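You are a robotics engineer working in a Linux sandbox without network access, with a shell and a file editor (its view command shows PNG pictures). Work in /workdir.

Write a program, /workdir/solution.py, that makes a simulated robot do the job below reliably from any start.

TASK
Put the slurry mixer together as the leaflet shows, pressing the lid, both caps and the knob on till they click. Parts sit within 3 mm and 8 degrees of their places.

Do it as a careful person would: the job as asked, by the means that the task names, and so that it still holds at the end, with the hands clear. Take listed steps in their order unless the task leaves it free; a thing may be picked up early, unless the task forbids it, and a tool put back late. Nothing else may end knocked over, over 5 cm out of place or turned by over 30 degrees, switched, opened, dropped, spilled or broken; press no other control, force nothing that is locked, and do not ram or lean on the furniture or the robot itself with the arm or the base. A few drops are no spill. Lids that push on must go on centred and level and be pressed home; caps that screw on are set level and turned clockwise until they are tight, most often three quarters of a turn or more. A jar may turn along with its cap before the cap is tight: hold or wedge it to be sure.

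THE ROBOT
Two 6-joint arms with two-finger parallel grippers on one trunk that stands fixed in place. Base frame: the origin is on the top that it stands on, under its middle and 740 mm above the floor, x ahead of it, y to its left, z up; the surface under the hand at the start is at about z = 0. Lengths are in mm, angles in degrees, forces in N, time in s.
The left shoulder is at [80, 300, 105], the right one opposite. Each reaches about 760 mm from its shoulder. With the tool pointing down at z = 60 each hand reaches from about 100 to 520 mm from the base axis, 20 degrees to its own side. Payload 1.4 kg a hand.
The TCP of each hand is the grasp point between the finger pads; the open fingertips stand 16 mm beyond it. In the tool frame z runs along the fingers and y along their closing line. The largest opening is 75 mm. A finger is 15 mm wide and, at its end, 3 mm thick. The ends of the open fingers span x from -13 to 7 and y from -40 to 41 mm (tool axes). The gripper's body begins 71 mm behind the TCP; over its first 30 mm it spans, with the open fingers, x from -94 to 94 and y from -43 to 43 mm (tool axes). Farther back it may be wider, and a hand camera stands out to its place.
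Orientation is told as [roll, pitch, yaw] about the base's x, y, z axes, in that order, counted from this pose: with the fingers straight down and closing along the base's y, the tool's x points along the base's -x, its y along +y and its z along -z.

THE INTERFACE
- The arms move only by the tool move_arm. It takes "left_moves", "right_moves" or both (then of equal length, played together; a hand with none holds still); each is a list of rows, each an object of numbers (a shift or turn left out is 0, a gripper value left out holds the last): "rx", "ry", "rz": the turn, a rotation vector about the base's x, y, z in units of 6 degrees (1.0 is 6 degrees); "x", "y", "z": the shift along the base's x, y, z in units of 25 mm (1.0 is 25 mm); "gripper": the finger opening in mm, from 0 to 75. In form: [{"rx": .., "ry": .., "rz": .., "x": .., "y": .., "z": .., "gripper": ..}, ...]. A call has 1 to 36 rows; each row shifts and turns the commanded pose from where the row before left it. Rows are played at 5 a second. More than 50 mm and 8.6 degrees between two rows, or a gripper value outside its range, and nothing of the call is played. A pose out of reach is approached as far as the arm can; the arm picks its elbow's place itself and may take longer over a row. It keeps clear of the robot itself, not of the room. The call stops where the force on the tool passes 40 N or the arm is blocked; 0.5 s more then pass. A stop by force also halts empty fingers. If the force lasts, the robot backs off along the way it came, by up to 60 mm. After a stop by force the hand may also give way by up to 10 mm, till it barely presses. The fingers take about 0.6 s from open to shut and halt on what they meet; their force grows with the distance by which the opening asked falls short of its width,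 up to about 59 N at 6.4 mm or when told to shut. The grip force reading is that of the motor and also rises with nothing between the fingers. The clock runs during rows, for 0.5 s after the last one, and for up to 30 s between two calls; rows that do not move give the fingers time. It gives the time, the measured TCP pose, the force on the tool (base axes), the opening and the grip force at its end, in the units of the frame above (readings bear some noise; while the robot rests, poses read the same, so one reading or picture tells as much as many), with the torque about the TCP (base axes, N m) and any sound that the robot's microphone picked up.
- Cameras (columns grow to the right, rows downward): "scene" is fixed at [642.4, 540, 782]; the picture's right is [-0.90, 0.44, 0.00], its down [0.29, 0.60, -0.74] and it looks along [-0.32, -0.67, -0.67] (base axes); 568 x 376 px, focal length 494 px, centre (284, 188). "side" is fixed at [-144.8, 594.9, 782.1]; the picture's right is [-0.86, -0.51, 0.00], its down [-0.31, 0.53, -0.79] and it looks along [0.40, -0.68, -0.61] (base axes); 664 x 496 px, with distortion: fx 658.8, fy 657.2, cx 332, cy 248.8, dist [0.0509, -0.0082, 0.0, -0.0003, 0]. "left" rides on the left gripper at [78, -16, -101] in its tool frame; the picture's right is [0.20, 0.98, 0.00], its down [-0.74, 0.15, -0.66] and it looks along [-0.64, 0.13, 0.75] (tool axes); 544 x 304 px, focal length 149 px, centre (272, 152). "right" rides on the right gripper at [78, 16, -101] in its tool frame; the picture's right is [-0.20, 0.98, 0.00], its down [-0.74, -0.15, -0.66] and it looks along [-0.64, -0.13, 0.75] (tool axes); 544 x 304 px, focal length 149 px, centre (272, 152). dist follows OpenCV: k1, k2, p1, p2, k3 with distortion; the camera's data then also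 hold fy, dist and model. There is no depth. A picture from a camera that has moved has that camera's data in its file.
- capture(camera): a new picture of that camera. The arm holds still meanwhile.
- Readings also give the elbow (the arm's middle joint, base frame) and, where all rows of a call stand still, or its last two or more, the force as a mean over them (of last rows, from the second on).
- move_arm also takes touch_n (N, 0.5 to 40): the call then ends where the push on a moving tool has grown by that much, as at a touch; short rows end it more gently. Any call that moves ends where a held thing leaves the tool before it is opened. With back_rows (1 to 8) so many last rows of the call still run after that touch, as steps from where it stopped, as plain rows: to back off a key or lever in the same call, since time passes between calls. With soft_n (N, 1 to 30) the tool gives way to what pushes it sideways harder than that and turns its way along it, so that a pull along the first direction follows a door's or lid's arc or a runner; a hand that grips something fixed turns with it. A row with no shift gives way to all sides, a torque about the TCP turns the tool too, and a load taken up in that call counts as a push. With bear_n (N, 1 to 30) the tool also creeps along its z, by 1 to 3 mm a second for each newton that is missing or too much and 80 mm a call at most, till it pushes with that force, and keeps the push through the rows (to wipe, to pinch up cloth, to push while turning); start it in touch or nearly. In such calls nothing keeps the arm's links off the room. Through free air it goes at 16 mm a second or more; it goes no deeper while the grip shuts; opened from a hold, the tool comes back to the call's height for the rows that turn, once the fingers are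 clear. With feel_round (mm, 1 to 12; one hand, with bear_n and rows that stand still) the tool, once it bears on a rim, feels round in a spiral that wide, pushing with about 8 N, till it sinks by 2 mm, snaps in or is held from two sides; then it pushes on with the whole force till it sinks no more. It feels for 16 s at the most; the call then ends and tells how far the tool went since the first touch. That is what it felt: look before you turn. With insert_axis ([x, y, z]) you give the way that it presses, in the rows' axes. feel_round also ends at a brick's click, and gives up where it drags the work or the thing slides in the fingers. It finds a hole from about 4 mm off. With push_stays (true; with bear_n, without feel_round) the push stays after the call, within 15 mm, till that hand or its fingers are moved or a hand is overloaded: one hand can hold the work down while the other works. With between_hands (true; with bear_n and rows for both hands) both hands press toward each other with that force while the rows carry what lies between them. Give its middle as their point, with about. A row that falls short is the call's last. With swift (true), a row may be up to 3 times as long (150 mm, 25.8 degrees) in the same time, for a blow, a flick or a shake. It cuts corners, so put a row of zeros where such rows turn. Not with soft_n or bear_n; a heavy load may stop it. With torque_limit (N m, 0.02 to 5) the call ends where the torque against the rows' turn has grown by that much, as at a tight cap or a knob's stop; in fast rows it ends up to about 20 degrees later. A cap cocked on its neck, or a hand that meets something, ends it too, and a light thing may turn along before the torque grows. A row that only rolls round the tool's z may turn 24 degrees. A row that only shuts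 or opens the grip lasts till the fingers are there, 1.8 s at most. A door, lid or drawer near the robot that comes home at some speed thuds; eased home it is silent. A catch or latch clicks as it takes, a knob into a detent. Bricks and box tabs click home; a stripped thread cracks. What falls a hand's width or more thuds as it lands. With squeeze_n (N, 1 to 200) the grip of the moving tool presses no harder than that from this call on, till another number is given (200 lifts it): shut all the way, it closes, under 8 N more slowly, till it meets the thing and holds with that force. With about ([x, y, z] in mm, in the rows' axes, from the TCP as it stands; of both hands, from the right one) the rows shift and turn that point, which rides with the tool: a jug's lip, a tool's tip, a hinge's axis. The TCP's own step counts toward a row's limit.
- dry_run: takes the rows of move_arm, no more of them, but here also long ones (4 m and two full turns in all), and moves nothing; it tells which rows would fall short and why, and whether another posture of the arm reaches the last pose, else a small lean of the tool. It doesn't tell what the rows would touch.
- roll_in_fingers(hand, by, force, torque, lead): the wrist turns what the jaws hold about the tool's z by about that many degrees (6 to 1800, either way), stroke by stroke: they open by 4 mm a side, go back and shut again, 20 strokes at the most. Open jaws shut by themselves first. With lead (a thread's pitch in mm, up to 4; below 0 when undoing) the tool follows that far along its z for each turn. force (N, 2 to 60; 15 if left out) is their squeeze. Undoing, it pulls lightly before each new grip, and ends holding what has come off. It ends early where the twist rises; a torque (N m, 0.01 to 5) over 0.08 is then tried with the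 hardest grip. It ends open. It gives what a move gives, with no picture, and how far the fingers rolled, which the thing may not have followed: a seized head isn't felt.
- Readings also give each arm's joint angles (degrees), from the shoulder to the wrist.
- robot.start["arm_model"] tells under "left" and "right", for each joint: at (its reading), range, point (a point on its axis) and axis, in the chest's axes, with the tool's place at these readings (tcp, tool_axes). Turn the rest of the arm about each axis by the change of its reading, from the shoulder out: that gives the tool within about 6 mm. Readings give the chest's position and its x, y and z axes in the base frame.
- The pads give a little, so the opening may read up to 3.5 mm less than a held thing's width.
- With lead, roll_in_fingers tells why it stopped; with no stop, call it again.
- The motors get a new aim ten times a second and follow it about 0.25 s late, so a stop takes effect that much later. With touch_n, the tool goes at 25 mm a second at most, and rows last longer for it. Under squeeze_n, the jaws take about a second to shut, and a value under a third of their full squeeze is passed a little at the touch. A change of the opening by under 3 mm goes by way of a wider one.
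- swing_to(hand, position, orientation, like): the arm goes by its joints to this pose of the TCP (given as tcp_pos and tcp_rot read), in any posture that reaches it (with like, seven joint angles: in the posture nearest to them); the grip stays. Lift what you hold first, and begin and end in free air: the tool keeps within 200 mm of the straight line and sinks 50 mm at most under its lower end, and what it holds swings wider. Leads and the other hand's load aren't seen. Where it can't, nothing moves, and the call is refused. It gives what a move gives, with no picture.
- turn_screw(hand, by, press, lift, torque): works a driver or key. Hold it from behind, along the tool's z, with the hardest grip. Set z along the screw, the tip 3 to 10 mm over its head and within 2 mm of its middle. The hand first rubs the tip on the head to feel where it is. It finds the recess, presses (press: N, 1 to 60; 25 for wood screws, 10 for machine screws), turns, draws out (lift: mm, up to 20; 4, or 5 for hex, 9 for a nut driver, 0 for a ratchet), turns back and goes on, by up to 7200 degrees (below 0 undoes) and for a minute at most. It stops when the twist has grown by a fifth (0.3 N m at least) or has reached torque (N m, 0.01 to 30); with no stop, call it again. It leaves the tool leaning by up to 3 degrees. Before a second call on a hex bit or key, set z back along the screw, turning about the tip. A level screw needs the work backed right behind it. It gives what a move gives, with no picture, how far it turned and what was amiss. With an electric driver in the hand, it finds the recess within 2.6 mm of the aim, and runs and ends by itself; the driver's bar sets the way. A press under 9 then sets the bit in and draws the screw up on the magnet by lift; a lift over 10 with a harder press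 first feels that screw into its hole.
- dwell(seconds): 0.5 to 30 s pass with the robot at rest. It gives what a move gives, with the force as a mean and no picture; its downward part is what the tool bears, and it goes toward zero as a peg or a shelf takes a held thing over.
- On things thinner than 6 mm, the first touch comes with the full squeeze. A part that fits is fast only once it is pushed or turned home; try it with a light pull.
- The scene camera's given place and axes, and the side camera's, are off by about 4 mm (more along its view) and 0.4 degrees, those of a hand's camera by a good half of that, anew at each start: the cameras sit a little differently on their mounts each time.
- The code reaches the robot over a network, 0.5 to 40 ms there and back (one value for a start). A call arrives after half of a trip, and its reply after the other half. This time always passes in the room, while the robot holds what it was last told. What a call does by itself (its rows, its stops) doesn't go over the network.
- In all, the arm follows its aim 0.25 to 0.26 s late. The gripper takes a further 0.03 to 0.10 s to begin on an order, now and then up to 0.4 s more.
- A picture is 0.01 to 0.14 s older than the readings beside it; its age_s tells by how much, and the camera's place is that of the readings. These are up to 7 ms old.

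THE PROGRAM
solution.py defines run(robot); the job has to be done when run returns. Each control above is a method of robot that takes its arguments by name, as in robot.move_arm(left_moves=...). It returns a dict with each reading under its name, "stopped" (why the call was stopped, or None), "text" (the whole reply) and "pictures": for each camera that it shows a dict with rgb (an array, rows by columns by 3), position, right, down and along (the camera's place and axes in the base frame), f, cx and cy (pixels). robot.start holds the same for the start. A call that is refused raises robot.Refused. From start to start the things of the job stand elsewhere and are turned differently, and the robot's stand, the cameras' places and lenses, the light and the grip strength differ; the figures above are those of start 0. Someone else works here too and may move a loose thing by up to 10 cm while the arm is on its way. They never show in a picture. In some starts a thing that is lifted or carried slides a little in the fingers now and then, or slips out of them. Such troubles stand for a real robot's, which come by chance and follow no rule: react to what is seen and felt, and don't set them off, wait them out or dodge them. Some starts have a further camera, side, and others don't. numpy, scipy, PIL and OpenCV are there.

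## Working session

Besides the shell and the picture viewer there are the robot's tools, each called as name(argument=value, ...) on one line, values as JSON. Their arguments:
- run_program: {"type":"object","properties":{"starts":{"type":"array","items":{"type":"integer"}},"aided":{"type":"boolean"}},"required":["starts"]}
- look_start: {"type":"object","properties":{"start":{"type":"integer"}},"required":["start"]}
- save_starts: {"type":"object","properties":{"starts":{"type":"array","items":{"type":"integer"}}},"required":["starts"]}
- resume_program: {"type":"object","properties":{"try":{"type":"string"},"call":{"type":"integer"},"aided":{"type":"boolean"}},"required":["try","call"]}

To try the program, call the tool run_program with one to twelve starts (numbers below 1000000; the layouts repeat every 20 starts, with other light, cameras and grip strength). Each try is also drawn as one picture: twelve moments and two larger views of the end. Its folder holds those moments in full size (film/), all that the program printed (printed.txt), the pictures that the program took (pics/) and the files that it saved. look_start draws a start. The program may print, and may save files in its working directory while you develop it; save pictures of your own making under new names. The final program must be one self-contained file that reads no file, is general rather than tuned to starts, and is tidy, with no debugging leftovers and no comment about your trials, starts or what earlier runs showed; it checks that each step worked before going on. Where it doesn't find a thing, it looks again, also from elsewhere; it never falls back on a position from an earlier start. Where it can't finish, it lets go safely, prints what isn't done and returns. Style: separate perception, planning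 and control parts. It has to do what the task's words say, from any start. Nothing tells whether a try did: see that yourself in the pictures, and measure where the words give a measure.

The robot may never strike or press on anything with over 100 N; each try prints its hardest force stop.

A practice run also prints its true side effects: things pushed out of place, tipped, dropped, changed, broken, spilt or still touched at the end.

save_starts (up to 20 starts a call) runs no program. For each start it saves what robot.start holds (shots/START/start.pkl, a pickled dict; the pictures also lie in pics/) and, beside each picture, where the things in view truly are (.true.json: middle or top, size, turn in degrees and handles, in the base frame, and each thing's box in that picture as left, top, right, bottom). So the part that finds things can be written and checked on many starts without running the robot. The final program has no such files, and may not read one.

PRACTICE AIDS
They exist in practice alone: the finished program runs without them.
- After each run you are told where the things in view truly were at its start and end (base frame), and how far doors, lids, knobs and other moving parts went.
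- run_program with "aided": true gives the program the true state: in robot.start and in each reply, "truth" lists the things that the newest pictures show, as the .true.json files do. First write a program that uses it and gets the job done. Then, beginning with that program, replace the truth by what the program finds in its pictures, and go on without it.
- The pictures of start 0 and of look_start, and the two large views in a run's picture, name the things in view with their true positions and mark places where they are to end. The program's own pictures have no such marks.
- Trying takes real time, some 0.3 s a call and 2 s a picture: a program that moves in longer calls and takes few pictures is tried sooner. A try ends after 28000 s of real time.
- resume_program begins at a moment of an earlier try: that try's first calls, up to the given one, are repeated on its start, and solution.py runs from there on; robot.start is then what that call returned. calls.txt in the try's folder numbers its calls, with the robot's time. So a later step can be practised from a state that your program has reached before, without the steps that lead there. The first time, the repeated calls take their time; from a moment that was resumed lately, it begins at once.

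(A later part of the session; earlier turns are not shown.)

```bash
cd /workdir && cp -r m bak/m7 && wc -l m/*.py && cat fb.py && cat m/i_job.py
```

```text
   127 m/a_geom.py
   221 m/b_shapes.py
   195 m/c_build.py
   318 m/d_view.py
   164 m/e_find.py
   186 m/f_scene.py
   296 m/g_plan.py
   149 m/h_control.py
   433 m/i_job.py
    64 m/z_dev.py
  2153 total
import sys,glob,re,ast
d=sys.argv[1] if len(sys.argv)>1 else 'm'
src=''.join(open(f).read() for f in sorted(glob.glob(f'/workdir/{d}/[a-y]_*.py')))
out=[];ded=None
for l in src.split('\n'):
    ind=len(l)-len(l.lstrip())
    if ded is not None:
        if l.strip() and ind<=ded: ded=None
        else: l=l[4:]
    if l.rstrip().endswith('# DEV'):
        ded=ind; continue
    if re.match(r'\s*_(note|snap|save)\(',l): continue
    out.append(l.replace('_restore(robot) or ',''))
src='\n'.join(out).rstrip()+'\n'
assert not re.search(r'\b_(note|snap|save|truth|restore)\b|DEV|truth',src)
compile(src,'s','exec')
open('/workdir/solution.py','w').write(src)
print(len(src.split('\n')),'lines; long:',[i+1 for i,l in enumerate(src.split('\n')) if len(l)>120])
# names defined but never used
t=ast.parse(src)
defs=[n.name for n in ast.walk(t) if isinstance(n,(ast.FunctionDef,ast.ClassDef))]+[x.id for n in t.body if isinstance(n,ast.Assign) for g in n.targets for x in ast.walk(g) if isinstance(x,ast.Name)]
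print('unused:',[n for n in defs if len(re.findall(r'\b'+n+r'\b',src))<2])
# ======================================================================
# Control: the job
# ======================================================================

PARKED = np.array([0, -20, 95, 70, 90, 0.0])
# Postures, well above all things, from which the hands' cameras together see the whole work area.
TOUR = {
    "left": [(20, -5, 88, 84, 90, -60), (35, 20, 58, 84, 100, -90), (52, 5, 76, 80, 100, -100),
             (50, 28, 52, 70, 80, -30), (58, 20, 58, 84, 90, 40), (45, -5, 88, 84, 90, 0)],
    "right": [(-10, -5, 88, 84, 90, 0), (-20, -5, 88, 84, 90, -110), (-20, 20, 58, 84, 100, -70),
              (5, 33, 41, 84, 85, -90), (20, -5, 88, 84, 100, -112), (25, -20, 100, 78, 90, -40),
              (10, 20, 58, 84, 90, 10), (35, 25, 52, 84, 80, -30), (58, -5, 88, 84, 95, -20),
              (50, 28, 52, 70, 90, 60), (35, 33, 41, 84, 100, 105), (55, 10, 70, 84, 80, 112),
              (25, -5, 88, 84, 80, 112)]}
TRIES = 14      # for each step


class Job:
    def __init__(self, robot):
        self.scene = Scene(robot)
        self.hand, self.eye = Arm(robot, self.scene.right), Arm(robot, self.scene.left)
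        self.random = np.random.default_rng(0)
        self.home = None            # where the part of the present step was last taken from
        self.last_hold = None       # the hand's pose in the frame of the part that it last let go of
        self.done = []

    # Getting about

    def travel(self, arm, goal, opening=None, stops=()):
        """Go to a posture through free air, and tell whether there was a way."""
        for path in itertools.islice(Space(self.scene, arm.model, opening and [opening]).paths(goal), 3):
            if arm.allows(path, stops):
                arm.glide(path, opening=opening)
                arm.model.drift.value = np.zeros(6)
                return True
        _note('no way', arm.side, goal.round())
        return False

    @staticmethod
    def parked(arm):
        return abs(arm.model.q - PARKED).max() < 3

    def park(self, arm):
        if not (self.parked(arm) or self.travel(arm, PARKED)):
            raise Setback(f"the {arm.side} arm finds no free way back")

    def withdraw(self):
        """Lift the right hand, and what it holds, clear of the table or of the mixer."""
        scene, arm = self.scene, self.scene.right
        frame, part = arm.frame(), scene.held()
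        bottom = part.extent()[:, 2].min() if part else frame[2, 3] - FINGER[0, 0]
        lift = min(HOVER, 2 * HOVER - bottom)
        if norm((frame[:3, 3] - scene.the(JUG).position)[:2]) < 60:
            lift = max(thing.extent()[:, 2].max() for thing in scene.mixer()) + 18 - bottom
        frames = hover(arm, frame, np.linspace(0, lift, 7)[1:])
        frames = frames[np.minimum.accumulate(arm.kinematics.room(arm.joints_for(frames)) > 1.5)]
        if lift > 2 and len(frames):
            self.hand.slide(frames, 7)

    # Looking

    def tour(self, arms, varied):
        """Pictures of the work area from all round."""
        views = []
        for arm in arms:
            for q in TOUR[arm.side]:
                q = q + varied * self.random.uniform(-1, 1, 6) * (9, 0, 0, 0, 8, 3)
                arm.glide(np.linspace(arm.model.q, q, 20), opening=0)
                views.append(self.scene.picture(arm.model))
            arm.glide(np.linspace(arm.model.q, PARKED, 20))
        return views

    def survey(self):
        for arm in (self.eye, self.hand):
            arm.slide(hand_pose((*arm.model.frame()[:2, 3], 235), 0, 24), 22)
            arm.glide([PARKED], opening=0)
        for attempt in range(3):
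            missing = self.scene.take_stock(self.tour((self.eye, self.hand), attempt > 0))
            if not missing:
                return
        raise Stuck("not found: " + ", ".join(kind.name for kind in missing))

    def look_for(self, part):
        """Look round until both the part and the jug are found again."""
        self.park(self.eye)
        self.park(self.hand)
        free = [self.eye] if self.scene.held() else [self.hand, self.eye]
        for attempt in range(3):
            gone = self.scene.update(self.tour(free[:attempt + 1], attempt > 0), part)
            if part not in gone and self.scene.the(JUG) not in gone:
                return
        raise Stuck("not found: " + ", ".join(thing.kind.name for thing in gone))

    def post_eye(self, points, hand_poses):
        """Bring the left camera to where it sees these points while the right hand takes those poses."""
        scene, arm = self.scene, self.scene.right
        postures = arm.joints_for(hand_poses)
        space = Space(scene, scene.left, other_at=np.r_[[arm.q], postures[arm.kinematics.room(postures) > 0]])
        across = bearing(points.mean(0) - (arm.frame() @ arm.mount)[:3, 3])
        screens = [(hand_shape(arm.opening), hand_poses[0]), (JUG.shape, scene.the(JUG).frame())]
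        if not any(self.travel(self.eye, q) for q in viewpoints(space, points, across, screens, self.random)[:6]):
            raise Setback("the left hand finds no place to watch from")

    def watch(self):
        views = self.scene.look(self.scene.left, self.scene.right)
        self.scene.watch(views)
        return views

    # Taking and carrying

    def approach(self, part, moves, lifts, attempt):
        """Bring the open hand over a part for the best move that the robot allows, and return that move."""
        arm, barred = self.scene.right, []
        inward = max(6 - 2 * attempt, 0) * unit(arm.kinematics.foot - part.position)
        for move in sorted(moves, key=lambda move: attempt / 2 * self.random.normal() - move.score):
            frames = hover(arm, part.frame() @ move.hold, lifts)
            way = arm.joints_for(np.r_[frames, shifted(frames[-1:], inward)])
            if len(barred) < 25 and all(abs(way[-1] - q).max() > 5 for q in barred):
                _note('grasp', part.kind.name, float(move.score), move.final, 'tilt', round(-np.degrees(np.arcsin((part.frame() @ move.hold)[2, 0]))), way[-1].round(), arm.joints_for(move.place @ move.hold).round())
                if self.travel(self.hand, way[0], part.kind.waist.width + SPREAD, way):
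                    return move
                barred.append(way[-1])
        raise (Lost if attempt % 3 == 2 else Setback)("there is no way to grasp it")

    def grips(self, part):
        """Shut the fingers, and tell whether they have the part between them."""
        widths = [part.kind.waist.width, part.kind.height] if part.fallen else [part.kind.waist.width]
        return min(widths) - 4 < self.hand.grip(0) < max(widths) + 2

    def fetch(self, part, moves, attempt):
        """Pick a part up for one of these moves, and return that move."""
        scene, hand, arm = self.scene, self.hand, self.scene.right
        width, lifts = part.kind.waist.width, np.array([HOVER, 30, 15, 0])
        move = self.approach(part, moves, lifts, attempt)
        for stage in (lifts[1:3], lifts[3:]):
            views = scene.look(arm)
            there = scene.confirm(views, part) or scene.hidden(views[0], part)
            _snap(views, [part])
            if not there:
                raise Lost("it is not where it was")
            if ease(Space(scene, arm, ignore=[part]), part.frame() @ move.hold, lifts, -3) < -99:
                raise Setback("it has to be grasped another way")
            frames = hover(arm, part.frame() @ move.hold, stage)
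            hand.slide(frames, 3 * len(stage))
            _note('down', difference(frames[-1], arm.frame()))
            if not hand.settle(frames[-1], 1.5 * len(stage)):
                raise Setback("something is in the hand's way")
        if not self.grips(part):
            raise Lost("the fingers did not close on it")
        _note('grip', float(arm.opening))
        self.home, local = part.place(), inverse(arm.frame()) @ part.frame()
        middle = apply(local, (*part.kind.waist.at, part.kind.waist.low + 6))
        scene.hold(part, shifted(local, (0, -middle[1], 0)))
        self.withdraw()
        views = scene.look(arm)
        if scene.refit_hold(views) < 0.08 and not scene.hidden(views[0], part):
            hand.slide(hover(arm, frames[-1], lifts[1:]), 4, free=False)
            self.lose(part)
            raise Lost("it is not in the fingers")
        _snap(views, [part])
        return move

    def lose(self, part):
        part.put(*self.home).fallen = part.kind in TUMBLES

    def carry(self, part, step, moves):
        """Take the held part to above the place of the first move that works, or else back to where it was."""
        scene, arm = self.scene, self.scene.right
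        if part.kind is not SHAFT:
            moves = moves + [Move(0, inverse(part.local()), Thing(part.kind).put(*self.home).frame(), False)]
        for move in moves:
            frame = hover(arm, move.place @ move.hold, heights_of(scene, step)[1] if move.final else HOVER)
            if self.travel(self.hand, arm.kinematics.within(arm.joints_for(frame), 3)):
                return move
        raise Setback("there is no way to carry it")

    def set_down(self, part, place):
        scene, arm = self.scene, self.scene.right
        scene.refit_hold(scene.look(arm))
        frame = place @ inverse(part.local())
        self.hand.slide(hover(arm, frame, [30, 8]))
        self.hand.slide(hover(arm, frame, -3), 1.5, free=False)
        resting = upright(part.position * (1, 1, 0), yaw_of(part.frame()))
        self.hand.grip(part.kind.waist.width + SPREAD)
        part.put(resting, LOOSE)
        self.withdraw()
        if part.fallen:
            self.look_for(part)

    # Fitting

    def line_up(self, part, gate):
        """Bring the held part to just over a gate, correcting by sight until it is centred."""
        scene, hand = self.scene, self.hand
        for height in (8, 3, 3, 3):
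            goal = aim_at(scene, part, gate, gate.touch + height)
            if norm(difference(goal, scene.right.frame())) > 3:
                hand.slide(goal, 4)
            if height == 3:
                hand.settle(goal, 0.7)
            self.watch()
            _note('lined', offset_from(scene, part, gate), 'miss', difference(goal, hand.model.frame()))
            if height == 3 and norm(offset_from(scene, part, gate)[:2]) < 1.0:
                return

    def thread(self, part, gate):
        scene, hand = self.scene, self.hand
        for _ in range(3):
            self.line_up(part, gate)
            hand.slide(aim_at(scene, part, gate, gate.through - 5), 1.5, free=False)
            _note('in', offset_from(scene, part, gate), hand.reply['right_ft_force'])
            self.watch()
            _note('seen', offset_from(scene, part, gate), _truth(part.kind.name))
            *aside, above = offset_from(scene, part, gate)
            if hand.clicks or (above < -0.4 * (gate.touch - gate.through) and norm(aside) < 5):
                return
            hand.slide(raised(scene.right.frame(), 8 - above), 3, free=False)
        raise Setback("it does not go on")

    def press(self, point, hardest):
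        """Press down on a point, harder and harder, until there is a click."""
        hand, q = self.hand, self.scene.right.q
        for force in range(8, hardest + 1, 6):
            if not hand.clicks:
                hand.push(q, point, -force * UP)
                _note('press', force, hand.reply['right_ft_force'], hand.clicks)
        hand.push(hand.model.q, point, 0 * UP)

    def return_to(self, part):
        """Get ready to touch a part of the mixer again, and return the pose in which it was held."""
        frame = part.frame() @ self.last_hold
        if self.parked(self.eye):
            if not self.travel(self.hand, self.scene.right.joints_for(raised(frame, 35))):
                raise Setback("there is no way back to it")
            self.post_eye(part.position + np.outer([-10, 10, 30], UP), frame[None])
        self.watch()
        return part.frame() @ self.last_hold

    def press_from_above(self, part):
        """Press a part home that has been let go, with the fingertips on its top."""
        hand, frame = self.hand, self.return_to(part)
        top = apply(part.frame(), part.kind.height * UP)
        tip = min(apply(frame, [(x, 0, FINGER[0, 0]) for x in FINGER[0, 1:3]]), key=lambda point: point[2])
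        frame = shifted(frame, top - tip)
        hand.slide(raised(frame, 20))
        hand.grip(20 if part.kind is LID else 2)
        hand.slide(raised(frame, 10), 4)
        hand.settle(raised(frame, 10), 1.0)
        hand.slide(raised(frame, -3), 1.5, free=False)
        self.press(top, 32)
        self.withdraw()
        if not hand.clicks:
            part.put(raised(part.frame(), 2), IN_HAND)
            raise Lost("it did not click")

    def point_crank(self, part, within):
        """Turn the shaft by its crank or by the knob, until the crank stays over the jug's handle."""
        scene, hand, shaft = self.scene, self.hand, self.scene.the(SHAFT)
        for _ in range(4):
            frame = self.return_to(part)
            _note('amiss', float(crank_amiss(scene)), 'beaters', [round(wrap(yaw_of(t.frame()) - yaw_of(scene.the(JUG).frame()), 90)) for t in scene.things if t.kind is BEATER], [wrap(t[1] - _truth('jug')[0][1], 90) for t in _truth('wire beater') if _truth('jug')], _truth('mixer crank'), _truth('jug'))
            if abs(crank_amiss(scene)) < within:
                return
            hand.slide(raised(frame, [25, 0]), 3, part.kind.waist.width + SPREAD)
            hand.settle(frame, 1.0)
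            hand.grip(0)
            for _ in range(3):
                self.watch()
                amiss, axis = crank_amiss(scene), pose(scene.the(CRANK).position)
                _note(' held amiss', float(amiss), _truth('mixer crank'))
                if abs(amiss) < within / 2:
                    break
                turns = axis @ turned(np.linspace(0, amiss, 5)[1:]) @ inverse(axis)
                hand.slide(turns @ scene.right.frame(), 1.5, free=False)
                shaft.origin = shaft.origin @ turned(amiss)
            hand.grip(part.kind.waist.width + SPREAD)
            self.withdraw()
            within += 0.4
        raise Setback("the crank does not stay over the handle")

    def fit(self, part, step):
        """Put the held part on the mixer, and let go of it there."""
        scene, hand, arm = self.scene, self.hand, self.scene.right
        views = scene.look(arm)
        scene.refit_hold(views)
        scene.watch(views)
        seat, lowest = seat_of(scene, step)[:3, 3], heights_of(scene, step)[0]
        first = step.gates[0]
        mouth = apply(scene.the(first.host).frame(), (*first.at, first.touch))
        at_mouth = aim_at(scene, part, first, first.touch)
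        self.post_eye(np.linspace(mouth + 20 * UP, seat - 10 * UP, 5),
                      raised(at_mouth, np.linspace(0, seat[2] + lowest - mouth[2] - 10, 3)))
        views = scene.look(scene.left, arm)
        scene.refit_hold(views)
        scene.watch(views)
        hand.clicks = 0
        for gate in step.gates:
            self.thread(part, gate)
        if step.clicks:
            self.press(part.position, 14 if part.kind is KNOB else 26)
        if lowest:
            hand.slide(aim_at(scene, part, first, step.seat[2] + lowest), 4, free=False)
        self.let_go(part, step)

    def let_go(self, part, step):
        host = self.scene.the(step.host)
        turn = yaw_of(inverse(host.frame()) @ part.frame())
        if step.host is SHAFT:
            turn -= wrap(turn, 90)
        self.last_hold = inverse(upright(part.position, yaw_of(part.frame()))) @ self.scene.right.frame()
        part.put(upright(step.seat, turn), step.play, host)
        self.hand.grip(part.kind.waist.width + 0.7 * SPREAD)
        self.withdraw()

    def inspect(self, part, slack):
        """Make sure by sight that a part sits, if need be from other sides."""
        for attempt in range(4):
            if attempt or self.parked(self.eye):
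                self.post_eye(part.position + np.outer([-10, 10, 30], UP), self.scene.right.frame()[None])
            if self.scene.sits(self.watch(), part, slack):
                return True
        return False

    # The steps

    def regroup(self, part, step, setback):
        """After a setback, get clear and find out where things are."""
        scene, width = self.scene, part.kind.waist.width
        lost = isinstance(setback, Lost)
        if part is not scene.held():
            self.hand.grip(max(scene.right.opening, width) + 4)
        elif step.clicks and self.hand.clicks:
            self.let_go(part, step)
        elif not self.grips(part):
            seat, lost = seat_of(scene, step), True
            if norm((part.position - seat[:3, 3])[:2]) > 6:
                self.lose(part)
            else:
                self.let_go(part, step)
        self.withdraw()
        self.park(self.eye)
        if lost:
            self.look_for(part)

    def keep_trying(self, act, part, step):
        """Repeat an act until it tells that it is done, regrouping after each setback."""
        setback, self.hand.clicks = None, 0
        for attempt in range(TRIES):
            try:
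                if setback:
                    self.regroup(part, step, setback)
                setback = None
                if act(part, step, attempt):
                    return
            except Setback as trouble:
                print(f"Setback with the {part.kind.name}: {trouble}")
                _note('SETBACK', trouble)
                setback = trouble
        raise Stuck(f"the {part.kind.name} could not be put in its place")

    def put_aside(self, part, step, attempt):
        def moves():
            return [move for move in moves_for(self.scene, part, step) if not move.final]

        if part is not self.scene.held():
            self.fetch(part, moves(), attempt)
        self.set_down(part, self.carry(part, step, moves()).place)
        return True

    def put_on(self, part, step, attempt):
        scene, final = self.scene, attempt % 2 == 1
        if part.fallen:
            moves = [] if part is scene.held() else [self.fetch(part, turns_for(scene, part, self.random), attempt)]
            self.set_down(part, self.carry(part, step, moves).place)
            return False
        if part is not scene.held() and part not in scene.mixer():
            final = self.fetch(part, moves_for(scene, part, step, 16 + 8 * attempt), attempt).final
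        if part is scene.held():
            move = self.carry(part, step, sorted(moves_for(scene, part, step), key=lambda m: m.final != final))
            if not move.final:
                self.set_down(part, move.place)
                return False
            self.fit(part, step)
        if not (self.hand.clicks or self.inspect(part, 10 if step.clicks else 3)):
            self.lose(part)
            raise Lost("it is not on its seat")
        if step.clicks and not self.hand.clicks:
            self.press_from_above(part)
        if part.kind in (CRANK, KNOB):
            self.point_crank(part, 1.5 if part.kind is KNOB else 8)
        _note('placed', part.kind.name, _truth(part.kind.name), _truth('jug'))
        self.park(self.eye)
        return True

    def assemble(self):
        scene = self.scene
        if not scene.things:  # DEV
            self.survey()
            _save(self)
        if not self.done:  # DEV
            for part, step in [(t, s) for t in scene.things for s in STEPS[1:] if t.kind is s.kind]:
                if hemmed_in(scene, part):
                    self.keep_trying(self.put_aside, part, step)
        for step in STEPS[len(self.done):]:
            _save(self)
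            part = next(t for t in scene.things if t.kind is step.kind and t not in scene.mixer())
            self.keep_trying(self.put_on, part, step)
            self.done.append(step)

    def clear_away(self):
        """Put down what is still held, and take both hands out of the way."""
        part = self.scene.held()
        if part:
            self.withdraw()
            self.park(self.eye)
            self.keep_trying(self.put_aside, part, next(step for step in STEPS if step.kind is part.kind))
        if not self.parked(self.hand):
            self.withdraw()
        self.park(self.eye)
        self.park(self.hand)


def run(robot):
    job = _restore(robot) or Job(robot)
    try:
        job.assemble()
        print("The mixer is put together.")
    except (Setback, Stuck) as trouble:
        print(f"Stopped: {trouble}. Not put on: " + ", ".join(step.kind.name for step in STEPS[len(job.done):]))
    try:
        job.clear_away()
    except (Setback, Stuck) as trouble:
        print(f"The hands could not be put away: {trouble}")
```

```bash
cd /workdir && python3 fb.py && sed -n 1,560p solution.py
```

```text
2060 lines; long: []
unused: []
"""Puts the slurry mixer together.

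The right hand fetches and fits the parts while the left hand's camera watches from the side.
The arms' readings are off by millimetres, so the program first measures those errors on the
parts themselves, and it lines up and checks every step by sight.
"""

import itertools
import re
from collections import namedtuple
from dataclasses import make_dataclass

import cv2
import numpy as np
from scipy.spatial import ConvexHull
from scipy.spatial.distance import cdist
from scipy.spatial.transform import Rotation


class Setback(Exception):
    """A step did not work out, and has to be looked at and tried again."""


class Lost(Setback):
    """A thing is not where it was thought to be."""


class Stuck(Exception):
    """The job cannot be finished."""


# ======================================================================
# Geometry. Poses are 4 x 4 matrices, lengths are mm, angles degrees.
# ======================================================================

UP = np.array([0.0, 0.0, 1.0])
FINGERS_DOWN = np.diag([-1.0, 1.0, -1.0])
norm = np.linalg.norm


def unit(v):
    return v / (norm(v, axis=-1, keepdims=True) + 1e-12)


def wrap(angle, period=360.0):
    return (angle + period / 2) % period - period / 2


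def bearing(v):
    return np.degrees(np.arctan2(v[..., 1], v[..., 0]))


def heading(angle):
    angle = np.radians(angle)
    return np.stack([np.cos(angle), np.sin(angle), 0 * angle], -1)


def rot(vector):
    """Rotation matrices of rotation vectors."""
    vector = np.radians(np.asarray(vector, float))
    if vector.ndim == 1:
        return cv2.Rodrigues(vector)[0]
    return Rotation.from_rotvec(vector.reshape(-1, 3)).as_matrix().reshape(vector.shape + (3,))


def pose(position=(0, 0, 0), rotation=np.eye(3)):
    result = np.zeros(np.broadcast_shapes(np.shape(position)[:-1], rotation.shape[:-2]) + (4, 4))
    result[..., :3, :3], result[..., :3, 3], result[..., 3, 3] = rotation, position, 1
    return result


def upright(position, yaw=0.0):
    return pose(position, rot(np.multiply.outer(yaw, UP)))


def turned(yaw):
    return upright((0, 0, 0), yaw)


def hand_pose(position, yaw, tilt):
    """Fingers closing on a level line, and pointing ahead by tilt from straight down."""
    return upright(position, yaw) @ pose(rotation=rot(np.multiply.outer(tilt, [0, -1, 0])) @ FINGERS_DOWN)


def inverse(frame):
    return np.linalg.inv(frame)


def apply(frame, points):
    points = np.asarray(points, float)
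    shift = frame[..., :3, 3] if points.ndim == 1 else frame[..., None, :3, 3]
    return points @ np.swapaxes(frame[..., :3, :3], -1, -2) + shift


def twist(six):
    """Pose made of a shift and a rotation vector."""
    six = np.asarray(six, float)
    return pose(six[..., :3], rot(six[..., 3:]))


def difference(start, end):
    """The shift and the rotation vector, in base axes, that lead from one pose to another."""
    turn = Rotation.from_matrix(end[..., :3, :3] @ np.swapaxes(start[..., :3, :3], -1, -2))
    return np.concatenate([end[..., :3, 3] - start[..., :3, 3], np.degrees(turn.as_rotvec())], -1)


def between(start, end, shares):
    steps = np.multiply.outer(shares, difference(start, end))
    return pose(start[:3, 3] + steps[..., :3], rot(steps[..., 3:]) @ start[:3, :3])


def shifted(frame, by):
    return pose(frame[..., :3, 3] + by, frame[..., :3, :3])


def raised(frame, by):
    return shifted(frame, np.multiply.outer(by, UP))


def yaw_of(frame):
    return bearing(frame[..., :3, 0])


def lean_of(frame):
    return np.degrees(np.arccos(np.clip(frame[..., 2, 2], -1, 1)))


# ======================================================================
# Models: the parts
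# ======================================================================

class Shape:
    """A rigid thing's edges, the convex solids that hide what lies behind it, and its bulk.

    An edge sample is a point, a direction and a radius. With a radius it stands for
    the outline of a round bar about that point, which depends on the point of view.
    """

    def __init__(self):
        self.samples = np.zeros((0, 7))
        self.solids = []
        self.tubes = []

    def _add(self, points, directions, radius=0.0):
        directions = np.broadcast_to(unit(np.asarray(directions, float)), points.shape)
        rows = np.c_[points, directions, np.full(len(points), radius)]
        self.samples = np.r_[self.samples, rows]
        return self

    def circle(self, radius, z, at=(0, 0), arc=(0, 360)):
        count = int(np.radians(arc[1] - arc[0]) * min(radius / 2.4, 10)) + 1
        angles = arc[0] + (np.arange(count) + 0.5) / count * (arc[1] - arc[0])
        return self._add(radius * heading(angles) + (*at, z), heading(angles + 90))

    def line(self, start, end, radius=0.0):
        start, end = np.array(start, float), np.array(end, float)
        count = int(np.clip(norm(end - start) / 2.2, 1, 24))
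        points = start + np.outer((np.arange(count) + 0.8) / (count + 0.6), end - start)
        for r in (radius, -radius) if radius else (0.0,):
            self._add(points, end - start, r)
        return self

    def square(self, side, z):
        corners = side / np.sqrt(2) * heading(np.arange(45, 360, 90)) + z * UP
        for k in range(4):
            self.line(corners[k - 1], corners[k])
        return self

    def solid(self, corners):
        corners = np.array(corners, float)
        planes = np.unique(ConvexHull(corners).equations.round(4), axis=0)
        middle = corners.mean(0)
        self.solids.append((planes, middle, norm(corners - middle, axis=1).max(), corners))
        return self

    def prism(self, outline, low, high):
        return self.solid(np.r_[outline + low * UP, outline + high * UP])

    def bulk(self, radius, low, high, at=(0, 0), bore=-1e3):
        self.tubes.append((*at, bore, radius, low, high))
        return self

    def drum(self, radius, low, high, at=(0, 0)):
        self.circle(radius, low, at).circle(radius, high, at).line((*at, low), (*at, high), radius)
        self.prism(radius * heading(np.arange(0, 360, 15)) + (*at, 0), low, high)
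        return self.bulk(radius, low, high, at)

    def grounded(self, frame):
        """A pose raised or lowered until the shape rests on the table."""
        return raised(frame, 0.5 - apply(frame, self.samples[:, :3])[:, 2].min())

    def edges_from(self, eye):
        """Points and directions of all edges for an eye at this place in the shape's frame."""
        points, along, radius = self.samples[:, :3], self.samples[:, 3:6], self.samples[:, 6:]
        across = eye - points
        across = across - along * np.sum(across * along, 1, keepdims=True)
        sine = np.minimum(abs(radius) / (norm(across, axis=1, keepdims=True) + 1e-9), 1.0)
        across = unit(across)
        offset = abs(radius) * sine * across + radius * np.sqrt(1 - sine ** 2) * np.cross(along, across)
        return points + offset, along, sine[:, 0] < 0.95

    def hides(self, points, eye, margin):
        """Which points lie behind a solid, grown by margin. All in the shape's frame."""
        hidden = np.zeros(len(points), bool)
        rays = unit(points - eye)
        for planes, middle, reach, _ in self.solids:
            miss = norm(middle - eye) ** 2 - (rays @ (middle - eye)) ** 2
            near = np.flatnonzero(~hidden & (miss < (reach + 3) ** 2))
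            if not len(near):
                continue
            at_point = points[near] @ planes[:, :3].T + planes[:, 3] - margin
            slope = (planes[:, :3] @ eye + planes[:, 3] - margin) - at_point
            crossing = -at_point / np.where(abs(slope) < 1e-9, 1e-9, slope)
            enters = np.where(slope <= -1e-9, crossing, 0.0).max(1).clip(0)
            leaves = np.where(slope > -1e-9, crossing, 1.0).min(1).clip(max=1)
            hidden[near] = enters < leaves
        return hidden

    def distance(self, points):
        """How far points in the shape's frame are from its bulk; below zero inside."""
        nearest = np.inf
        for x, y, bore, radius, low, high in self.tubes:
            out = np.hypot(points[..., 0] - x, points[..., 1] - y)
            out = np.maximum(out - radius, bore - out)
            over = np.maximum(points[..., 2] - high, low - points[..., 2])
            gap = np.hypot(out.clip(0), over.clip(0)) + np.maximum(out, over).clip(max=0)
            nearest = np.minimum(nearest, gap)
        return nearest


SQUARE_HOLE = 9.0
SHAFT_FOOT, SHAFT_TOP = -18.0, 135.0       # from the underside of its collar
LEAFLET_LEAN = rot((0, -60, 0))            # x runs up the sheet, z out of it
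AXIS, SPOUT, CRANK_PIN = (0.0, 0.0), (0.0, -34.0), (42.0, 0.0)


def jug_shape():
    jug = Shape().circle(47.8, 0.8).circle(44.5, 3.0).circle(47.4, 110.0).circle(44.5, 110.0)
    jug.line((0, 0, 8), (0, 0, 108), 47.4).prism(47 * heading(np.arange(0, 360, 15)), 0.8, 3.0)
    jug.drum(10.1, 3.0, 23.7).circle(4.5, 23.7).bulk(48, 0, 110, bore=44.5)
    jug.line((79.4, 0, 42), (79.4, 0, 84), 5.6)
    for z in (26.4, 96.6):
        jug.line((52, 0, z), (68, 0, z), 5.6).solid(list(itertools.product((48, 78), (-4, 4), (z - 4, z + 4))))
    for x in (55, 67, 79):
        jug.bulk(8, 20, 103, (x, 0))
    return jug.prism(6 * heading(np.arange(0, 360, 45)) + (79.4, 0, 0), 30, 93)


def shaft_shape():
    shaft = Shape().drum(4.0, SHAFT_FOOT + 0.6, 0.3).drum(8.6, 0.3, 4.2)
    bar = 4 * np.sqrt(2) * heading(np.arange(45, 360, 90))
    tip = 0.45 * bar + SHAFT_TOP * UP
    for corner, end in zip(bar, tip):
        shoulder = corner + (SHAFT_TOP - 4) * UP
        shaft.line(corner + 5 * UP, corner + 90 * UP).line(corner + 90 * UP, shoulder).line(shoulder, end)
    shaft.solid(np.r_[bar + 4 * UP, bar + (SHAFT_TOP - 4) * UP, tip])
    return shaft.square(3.6, SHAFT_TOP).bulk(5.5, 0, SHAFT_TOP)


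def beater_shape():
    beater = Shape().drum(8.5, 0.8, 29.8).square(SQUARE_HOLE, 29.8)
    bend = [(26.3 + 7.75 * x, 9.5 + 7.75 * z) for x, z, _ in heading(np.arange(-90, 91, 30))]
    loop = [(10, 2.0), *bend, (10, 17.0)]
    for arm in heading(np.arange(0, 360, 90)):
        for (r0, z0), (r1, z1) in zip(loop, loop[1:]):
            beater.line(r0 * arm + z0 * UP, r1 * arm + z1 * UP, 1.8)
        for r in (14, 23, 33):
            beater.bulk(2 + r / 16, 0, 18.5, r * arm[:2])
    return beater


def crank_shape():
    crank = Shape().drum(10.7, 0.8, 12.0).square(SQUARE_HOLE, 12.0).drum(2.8, 7.5, 24.0, CRANK_PIN)
    for z in (0.8, 7.5):
        crank.line((10, 7, z), (43.3, 7, z)).line((10, -7, z), (43.3, -7, z))
        crank.circle(7, z, (43.3, 0), (-90, 90))
    for x in (16, 25, 34, 43):
        crank.bulk(7.5, 0, 7.5, (x, 0))
    end = 7 * heading(np.arange(-90, 91, 30)) + (43.3, 0, 0)
    return crank.prism(np.r_[end, [(0, 7, 0), (0, -7, 0)]], 0.8, 7.5)


def lid_shape():
    lid = Shape().drum(48.6, 6.6, 12.2).drum(14.0, 12.2, 24.9).circle(9.3, 24.9)
    return lid.drum(6.4, 12.2, 18.7, SPOUT).circle(4.6, 18.7, SPOUT).bulk(44.5, 0, 7)


# Ranges of hue, saturation and brightness, with the table's colour taken as white.
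Paint = namedtuple("Paint", "hue saturation brightness")
ANY_HUE = (0, 360)
CLEAR = Paint(ANY_HUE, (0, 1), (0, 9))
BLACK = Paint(ANY_HUE, (0, 0.35), (0, 0.68))
WHITE = Paint(ANY_HUE, (0, 0.2), (0.75, 9))
METAL = Paint(ANY_HUE, (0, 0.3), (0.2, 9))
WOOD = Paint((22, 40), (0.25, 0.62), (0.55, 9))
TEAL = Paint((160, 195), (0.35, 1), (0.15, 9))
BLUE = Paint((208, 238), (0.35, 1), (0.2, 9))
ORANGE = Paint((8, 26), (0.48, 1), (0.4, 9))
YELLOW = Paint((35, 54), (0.42, 1), (0.35, 9))

# Where a part is held: between which heights, how wide it is there, and about which upright line.
Waist = namedtuple("Waist", "low high width at", defaults=[AXIS])
# core: points that show the paint from any side. period: the turn after which it looks the same.
Kind = make_dataclass("Kind", "name shape paint core period height waist".split(), eq=False)


def ring(radius, z):
    return radius * heading(np.arange(0, 360, 45)) + z * UP


JUG = Kind("jug", jug_shape(), CLEAR, ring(7, 20), 360, 110, None)
STAND = Kind("shaft stand", Shape().drum(27.9, 0.8, 21.5), WOOD, ring(20, 15), 0, 22, None)
SHAFT = Kind("shaft", shaft_shape(), METAL, np.outer(range(10, 130, 15), UP), 90, 135, Waist(92, 135, 8))
BEATER = Kind("beater", beater_shape(), BLACK, ring(4, 18), 90, 30, Waist(17, 30, 17))
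SPACER = Kind("spacer", Shape().drum(8.7, 0.8, 11.8).square(SQUARE_HOLE, 11.8),
              YELLOW, ring(6, 5), 90, 12, Waist(0, 12, 17))
LID = Kind("lid", lid_shape(), TEAL, ring(25, 10), 360, 26, Waist(12, 26, 28))
SPOUT_CAP = Kind("spout cap", Shape().drum(10.35, 0.8, 14.2), BLUE, ring(5, 8), 0, 15, Waist(0, 15, 21))
BUSH = Kind("bush", Shape().drum(8.85, 0.8, 14.0).drum(12.3, 14.0, 23.4).square(SQUARE_HOLE, 23.4),
            WHITE, ring(8.5, 20), 90, 24, Waist(12.5, 24, 24))
CRANK = Kind("crank", crank_shape(), METAL, ring(3, 4) + (25, 0, 0), 360, 24, Waist(7.5, 24, 6, CRANK_PIN))
SHAFT_CAP = Kind("shaft cap", Shape().drum(10.15, 0.8, 14.1), BLACK, ring(5, 8), 0, 15, Waist(0, 15, 21))
KNOB = Kind("knob", Shape().drum(10.6, 0.8, 26.4), ORANGE, ring(5, 14), 0, 28, Waist(8, 28, 22))
# The leans at which the parts that tumble easily can come to rest after a fall, as far as their outlines differ.
TUMBLES = {SPACER: [90], BUSH: [75, 90, 180], SPOUT_CAP: [90], SHAFT_CAP: [90], KNOB: [90]}

# A gate is a place where a part has to be lined up: on which part's axis, and from
# which height to which the part's own origin then goes down there.
Gate = namedtuple("Gate", "host at touch through")
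# seat: the part's place in its host's frame. play: how far it can be off that once it sits.
Step = namedtuple("Step", "kind host seat play gates clicks")
SNUG = [0.15, 0.15, 0.3, 0.3, 0.3, 1.5]
SLACK = [0.15, 0.15, 0.3, 0.3, 0.3, 4.0]
OVER_SHAFT = Gate(SHAFT, AXIS, SHAFT_TOP, SHAFT_TOP - 16)
STEPS = [
    Step(SHAFT, JUG, (0, 0, 24), [0.3, 0.3, 0.2, 1.5, 1.5, 6], [Gate(JUG, AXIS, 42, 24)], False),
    Step(BEATER, SHAFT, (0, 0, 4.3), SLACK, [OVER_SHAFT], False),
    Step(SPACER, SHAFT, (0, 0, 34.7), SNUG, [OVER_SHAFT], False),
    Step(BEATER, SHAFT, (0, 0, 46.4), SLACK, [OVER_SHAFT], False),
    Step(LID, JUG, (0, 0, 102.5), SNUG, [OVER_SHAFT, Gate(JUG, AXIS, 110, 102.5)], True),
    Step(SPOUT_CAP, LID, (*SPOUT, 12.5), SNUG, [Gate(LID, SPOUT, 19, 12.5)], True),
    Step(BUSH, SHAFT, (0, 0, 90.5), SNUG, [OVER_SHAFT, Gate(LID, AXIS, 25, 12)], False),
    Step(CRANK, SHAFT, (0, 0, 114.5), [0.2, 0.2, 0.3, 0.5, 3, 2], [Gate(SHAFT, AXIS, SHAFT_TOP, 115)], False),
    Step(SHAFT_CAP, SHAFT, (0, 0, 126.5), SNUG, [Gate(SHAFT, AXIS, SHAFT_TOP, 127)], True),
    Step(KNOB, CRANK, (*CRANK_PIN, 7.5), SNUG, [Gate(CRANK, CRANK_PIN, 24, 8)], True),
]


# ======================================================================
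# Models: the robot
# ======================================================================

JOINTS = [0, 1, 3, 4, 5, 6]     # the readings list a seventh joint that these arms do not have
# Cuts through a finger in the tool's frame: z, least x, greatest x, thickness.
FINGER = np.array([(15, -4, 5, 2.5), (-8, -24, 7, 7), (-36, -46, 7, 18), (-50, -63, 7, 23),
                   (-63, -76, 7, 23)], float)
PAD = np.array([-2.0, 0.0, 10.0])       # where the fingertips hold a part


def hand_shape(opening):
    """What a hand hides from a camera."""
    hand = Shape()
    for side, cuts in itertools.product((1, -1), (FINGER[:2], FINGER[1:])):
        hand.solid([(x, side * (opening / 2 + y), z)
                    for z, back, front, thick in cuts for x in (back, front) for y in (0, thick)])
    hand.solid(list(itertools.product((-94, 6), (-43, 43), (-92, -63))))
    return hand.prism(30 * heading(np.arange(0, 360, 30)) - (44, 0, 0), -140, -92)


def hand_balls(opening, lens):
    """Balls (x, y, z, radius) in the tool's frame that fill a hand and its camera."""
    balls = []
    for z in (14, 10, 5, -1, -8, -17, -27, -39, -50, -60):
        back, front, thick = (np.interp(-z, -FINGER[:, 0], FINGER[:, k]) for k in (1, 2, 3))
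        r = max(thick / 2, 2)
        for side in (1, -1):
            balls += [(x, side * (opening / 2 + r), z, r + 0.3) for x in np.linspace(back + r, front - r, 5)]
            balls += [(x, side * (opening / 2 + thick - 2), z, 4) for x in (back + 2, front - 2) if thick > 7]
    balls += [(x, y, -77, 17) for x in (-80, -56, -32, -8) for y in (-30, 0, 30)]
    balls += [(x, y, z, 4) for x in np.linspace(-92, 4, 5) for y in (-41, 41) for z in (-66, -90)]
    balls += [(-44, 0, z, 32) for z in (-110, -140, -175)]
    camera = lens + (7, 0, -8)
    balls += [(*(camera + share * ((-44, 0, -128) - camera)), 8) for share in (0.2, 0.35, 0.5, 0.65)]
    return np.array(balls + [(*camera, 18)], float)


class Kinematics:
    """An arm as its motors see it. Joint angles and poses may come in stacks."""

    SQUARE = np.array([0, 0, 90, 90, 90, 0.0])      # upper arm upright, forearm level, fingers down
    STRETCHED = 24.0                                # the elbow is not opened beyond this

    def __init__(self, start, side):
        model, chest = start["arm_model"][side], np.round(start["chest position"])
        self.limits = np.array(model["range"], float)[JOINTS]
        self.limits[2, 0] = self.STRETCHED
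        self.zero = np.array(model["at"])[JOINTS]
        self.points = np.array(model["point"])[JOINTS] + chest
        self.axes = unit(np.array(model["axis"])[JOINTS])
        square = self.links(self.SQUARE)
        self.zero = self.SQUARE
        self.tool = pose(apply(square[5], model["tcp"] + chest), FINGERS_DOWN)
        self.axes = np.array([link[:3, :3] @ axis for link, axis in zip(square, self.axes)]).round()
        self.points = np.array([apply(link, point) for link, point in zip(square, self.points)]).round()
        self.points[4:] = (*self.points[3, :2], self.points[4, 2])
        self.foot = self.points[0] * (1, 1, 0)

    def links(self, q):
        """How each of the six links has moved from the reference posture."""
        turns = rot((np.asarray(q, float) - self.zero)[..., None] * self.axes)
        links = pose(self.points - np.einsum("...jab,jb->...ja", turns, self.points), turns)
        for j in range(1, 6):
            links[..., j, :, :] = links[..., j - 1, :, :] @ links[..., j, :, :]
        return links

    def forward(self, q):
        return self.links(q)[..., 5, :, :] @ self.tool

    def backward(self, tool):
        """Joint angles with the elbow up; beyond the limits where the pose is out of reach."""
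        shoulder, elbow, fore, wrist = self.points[1:5] - self.foot
        at = apply(tool, apply(inverse(self.tool), self.points[4])) - self.foot
        swing = bearing(at)
        m = rot(np.multiply.outer(-swing, UP)) @ tool[..., :3, :3] @ FINGERS_DOWN
        pitch = np.arctan2(m[..., 0, 2], m[..., 2, 2])
        lean, roll = -np.arcsin(m[..., 1, 2].clip(-1, 1)), np.arctan2(m[..., 1, 0], m[..., 1, 1])
        out = norm(at[..., :2], axis=-1) - shoulder[0] + norm(fore - wrist) * np.sin(pitch)
        up = at[..., 2] - shoulder[2] + norm(fore - wrist) * np.cos(pitch)
        a, b, c = norm(elbow - shoulder), norm(fore - elbow), np.hypot(out, up)
        lift = np.arctan2(out, up) - np.arccos(np.clip((a * a + c * c - b * b) / (2 * a * c), -1, 1))
        bend = np.arccos(np.clip((c * c - a * a - b * b) / (2 * a * b), -1, 1)) - np.arccos((fore - elbow)[2] / b)
        turns = np.stack([np.radians(swing), lift, bend, pitch - lift - bend, lean, roll], -1)
        return self.zero + np.degrees(turns) * self.axes.sum(1)

    def room(self, q):
        """Degrees to the nearest joint limit."""
        return np.minimum(q - self.limits[:, 0], self.limits[:, 1] - q).min(-1)

    def within(self, q, room):
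        """The nearest posture that leaves this room to all joint limits."""
        return np.clip(q, self.limits[:, 0] + room, self.limits[:, 1] - room)

    def loads(self, q):
        """The links' weight on shoulder, elbow and wrist, in units of about that on a level forearm."""
        pitch = np.radians(np.cumsum((q - self.SQUARE)[..., 1:4], -1))
        hand = -0.4 * np.sin(pitch[..., 2])
        fore = hand + np.cos(pitch[..., 1] - 0.24)
        return np.stack([fore + 1.6 * np.sin(pitch[..., 0]), fore, hand], -1)

    def levers(self, q, point):
        """How a point that rides on the hand moves with each joint, in mm per radian."""
        links = self.links(q)
        return np.array([np.cross(link[:3, :3] @ axis, point - apply(link, at))
                         for link, axis, at in zip(links, self.axes, self.points)])


class Unknown:
    """Numbers to be estimated, each expected within its sigma of zero."""

    def __init__(self, sigma):
        self.sigma = np.maximum(np.array(sigma, float), 1e-3)
        self.value = np.zeros(len(self.sigma))


class ArmModel:
    """Where an arm truly is, given its readings and what pictures have told of their errors."""

    def __init__(self, start, side):
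        self.side = side
        self.kinematics = Kinematics(start, side)
        self.base_error = Unknown([7, 7, 7, 1.3, 1.3, 1.3])
        self.joint_error = Unknown([1.5] * 6)
        self.sag = Unknown([0.5] * 3)
        self.mount_error = Unknown([2, 2, 2, 0.3, 0.3, 0.3])
        self.errors = [self.base_error, self.joint_error, self.sag, self.mount_error]
        self.drift = Unknown([3, 3, 3, 0.6, 0.6, 0.6])      # what the model misses where the hand now is
        self.posture = None
        self.read(start)
        self.mount = inverse(self.kinematics.forward(self.q)) @ camera_pose(start["pictures"][side])

    @property
    def q(self):
        return self.posture.q

    @property
    def opening(self):
        return self.posture.opening

    def read(self, reply):
        turn = Rotation.from_euler("xyz", reply[self.side + "_tcp_rot"], degrees=True).as_matrix()
        q = self.kinematics.backward(pose(reply[self.side + "_tcp_pos"], turn @ FINGERS_DOWN))
        self.posture = Posture(self, q, reply[self.side + "_gripper_width"])

    def read_picture(self, picture):
        q = self.kinematics.backward(camera_pose(picture) @ inverse(self.mount))
        self.posture = Posture(self, q, self.opening)

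    def frame(self):
        return self.posture.frame()

    def unknowns(self):
        return self.posture.unknowns()

    def _base(self):
        foot = pose(self.kinematics.foot)
        return foot @ twist(self.base_error.value) @ inverse(foot)

    def _slip(self, q):
        """True minus read joint angles: a fixed part, and the give under the links' weight."""
        slip = np.zeros(np.shape(q)) + self.joint_error.value
        slip[..., 1:4] += self.kinematics.loads(q) * (1, 1, 3) * self.sag.value
        return slip

    def links(self, q):
        return self._base() @ self.kinematics.links(q + self._slip(q))

    def pose_at(self, q):
        return self.links(q)[..., 5, :, :] @ self.kinematics.tool @ twist(self.drift.value)

    def joints_for(self, tool):
        q = self.kinematics.backward(inverse(self._base()) @ tool @ inverse(twist(self.drift.value)))
        return q - self._slip(q - self._slip(q))


class Posture:
    """A hand at one moment. The joints have some play that the readings do not show."""

    def __init__(self, arm, q, opening):
        self.arm, self.q, self.opening = arm, q, opening
        self.play = Unknown([0.15, 0.04, 0.05, 0.1, 0.15, 0.1])

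    def frame(self):
        return self.arm.pose_at(self.q + self.play.value)

    def unknowns(self):
        return self.arm.errors + [self.arm.drift, self.play]


def camera_pose(picture):
    axes = np.array([picture[k] for k in ("right", "down", "along")], float).T
    return pose(picture["position"], Rotation.from_matrix(axes).as_matrix())


# ======================================================================
# Perception: pictures, and fitting shapes to their edges
# ======================================================================

WORK_AREA = np.array([(30.0, -520.0), (570.0, 230.0)])      # corners of the table part that is searched


class Thing:
    """A part and its pose: origin, then a small unknown shift, then the way it lies there."""

    def __init__(self, kind):
        self.kind, self.shape = kind, kind.shape
        self.fallen = False     # whether it may have tumbled and has not been seen upright since
        self.put(np.eye(4), np.zeros(6))

    def put(self, origin, sigma, parent=None, lie=np.eye(4)):
        turn_shows = bool(self.kind.period) or abs(lie[2, 2]) < 0.99
```

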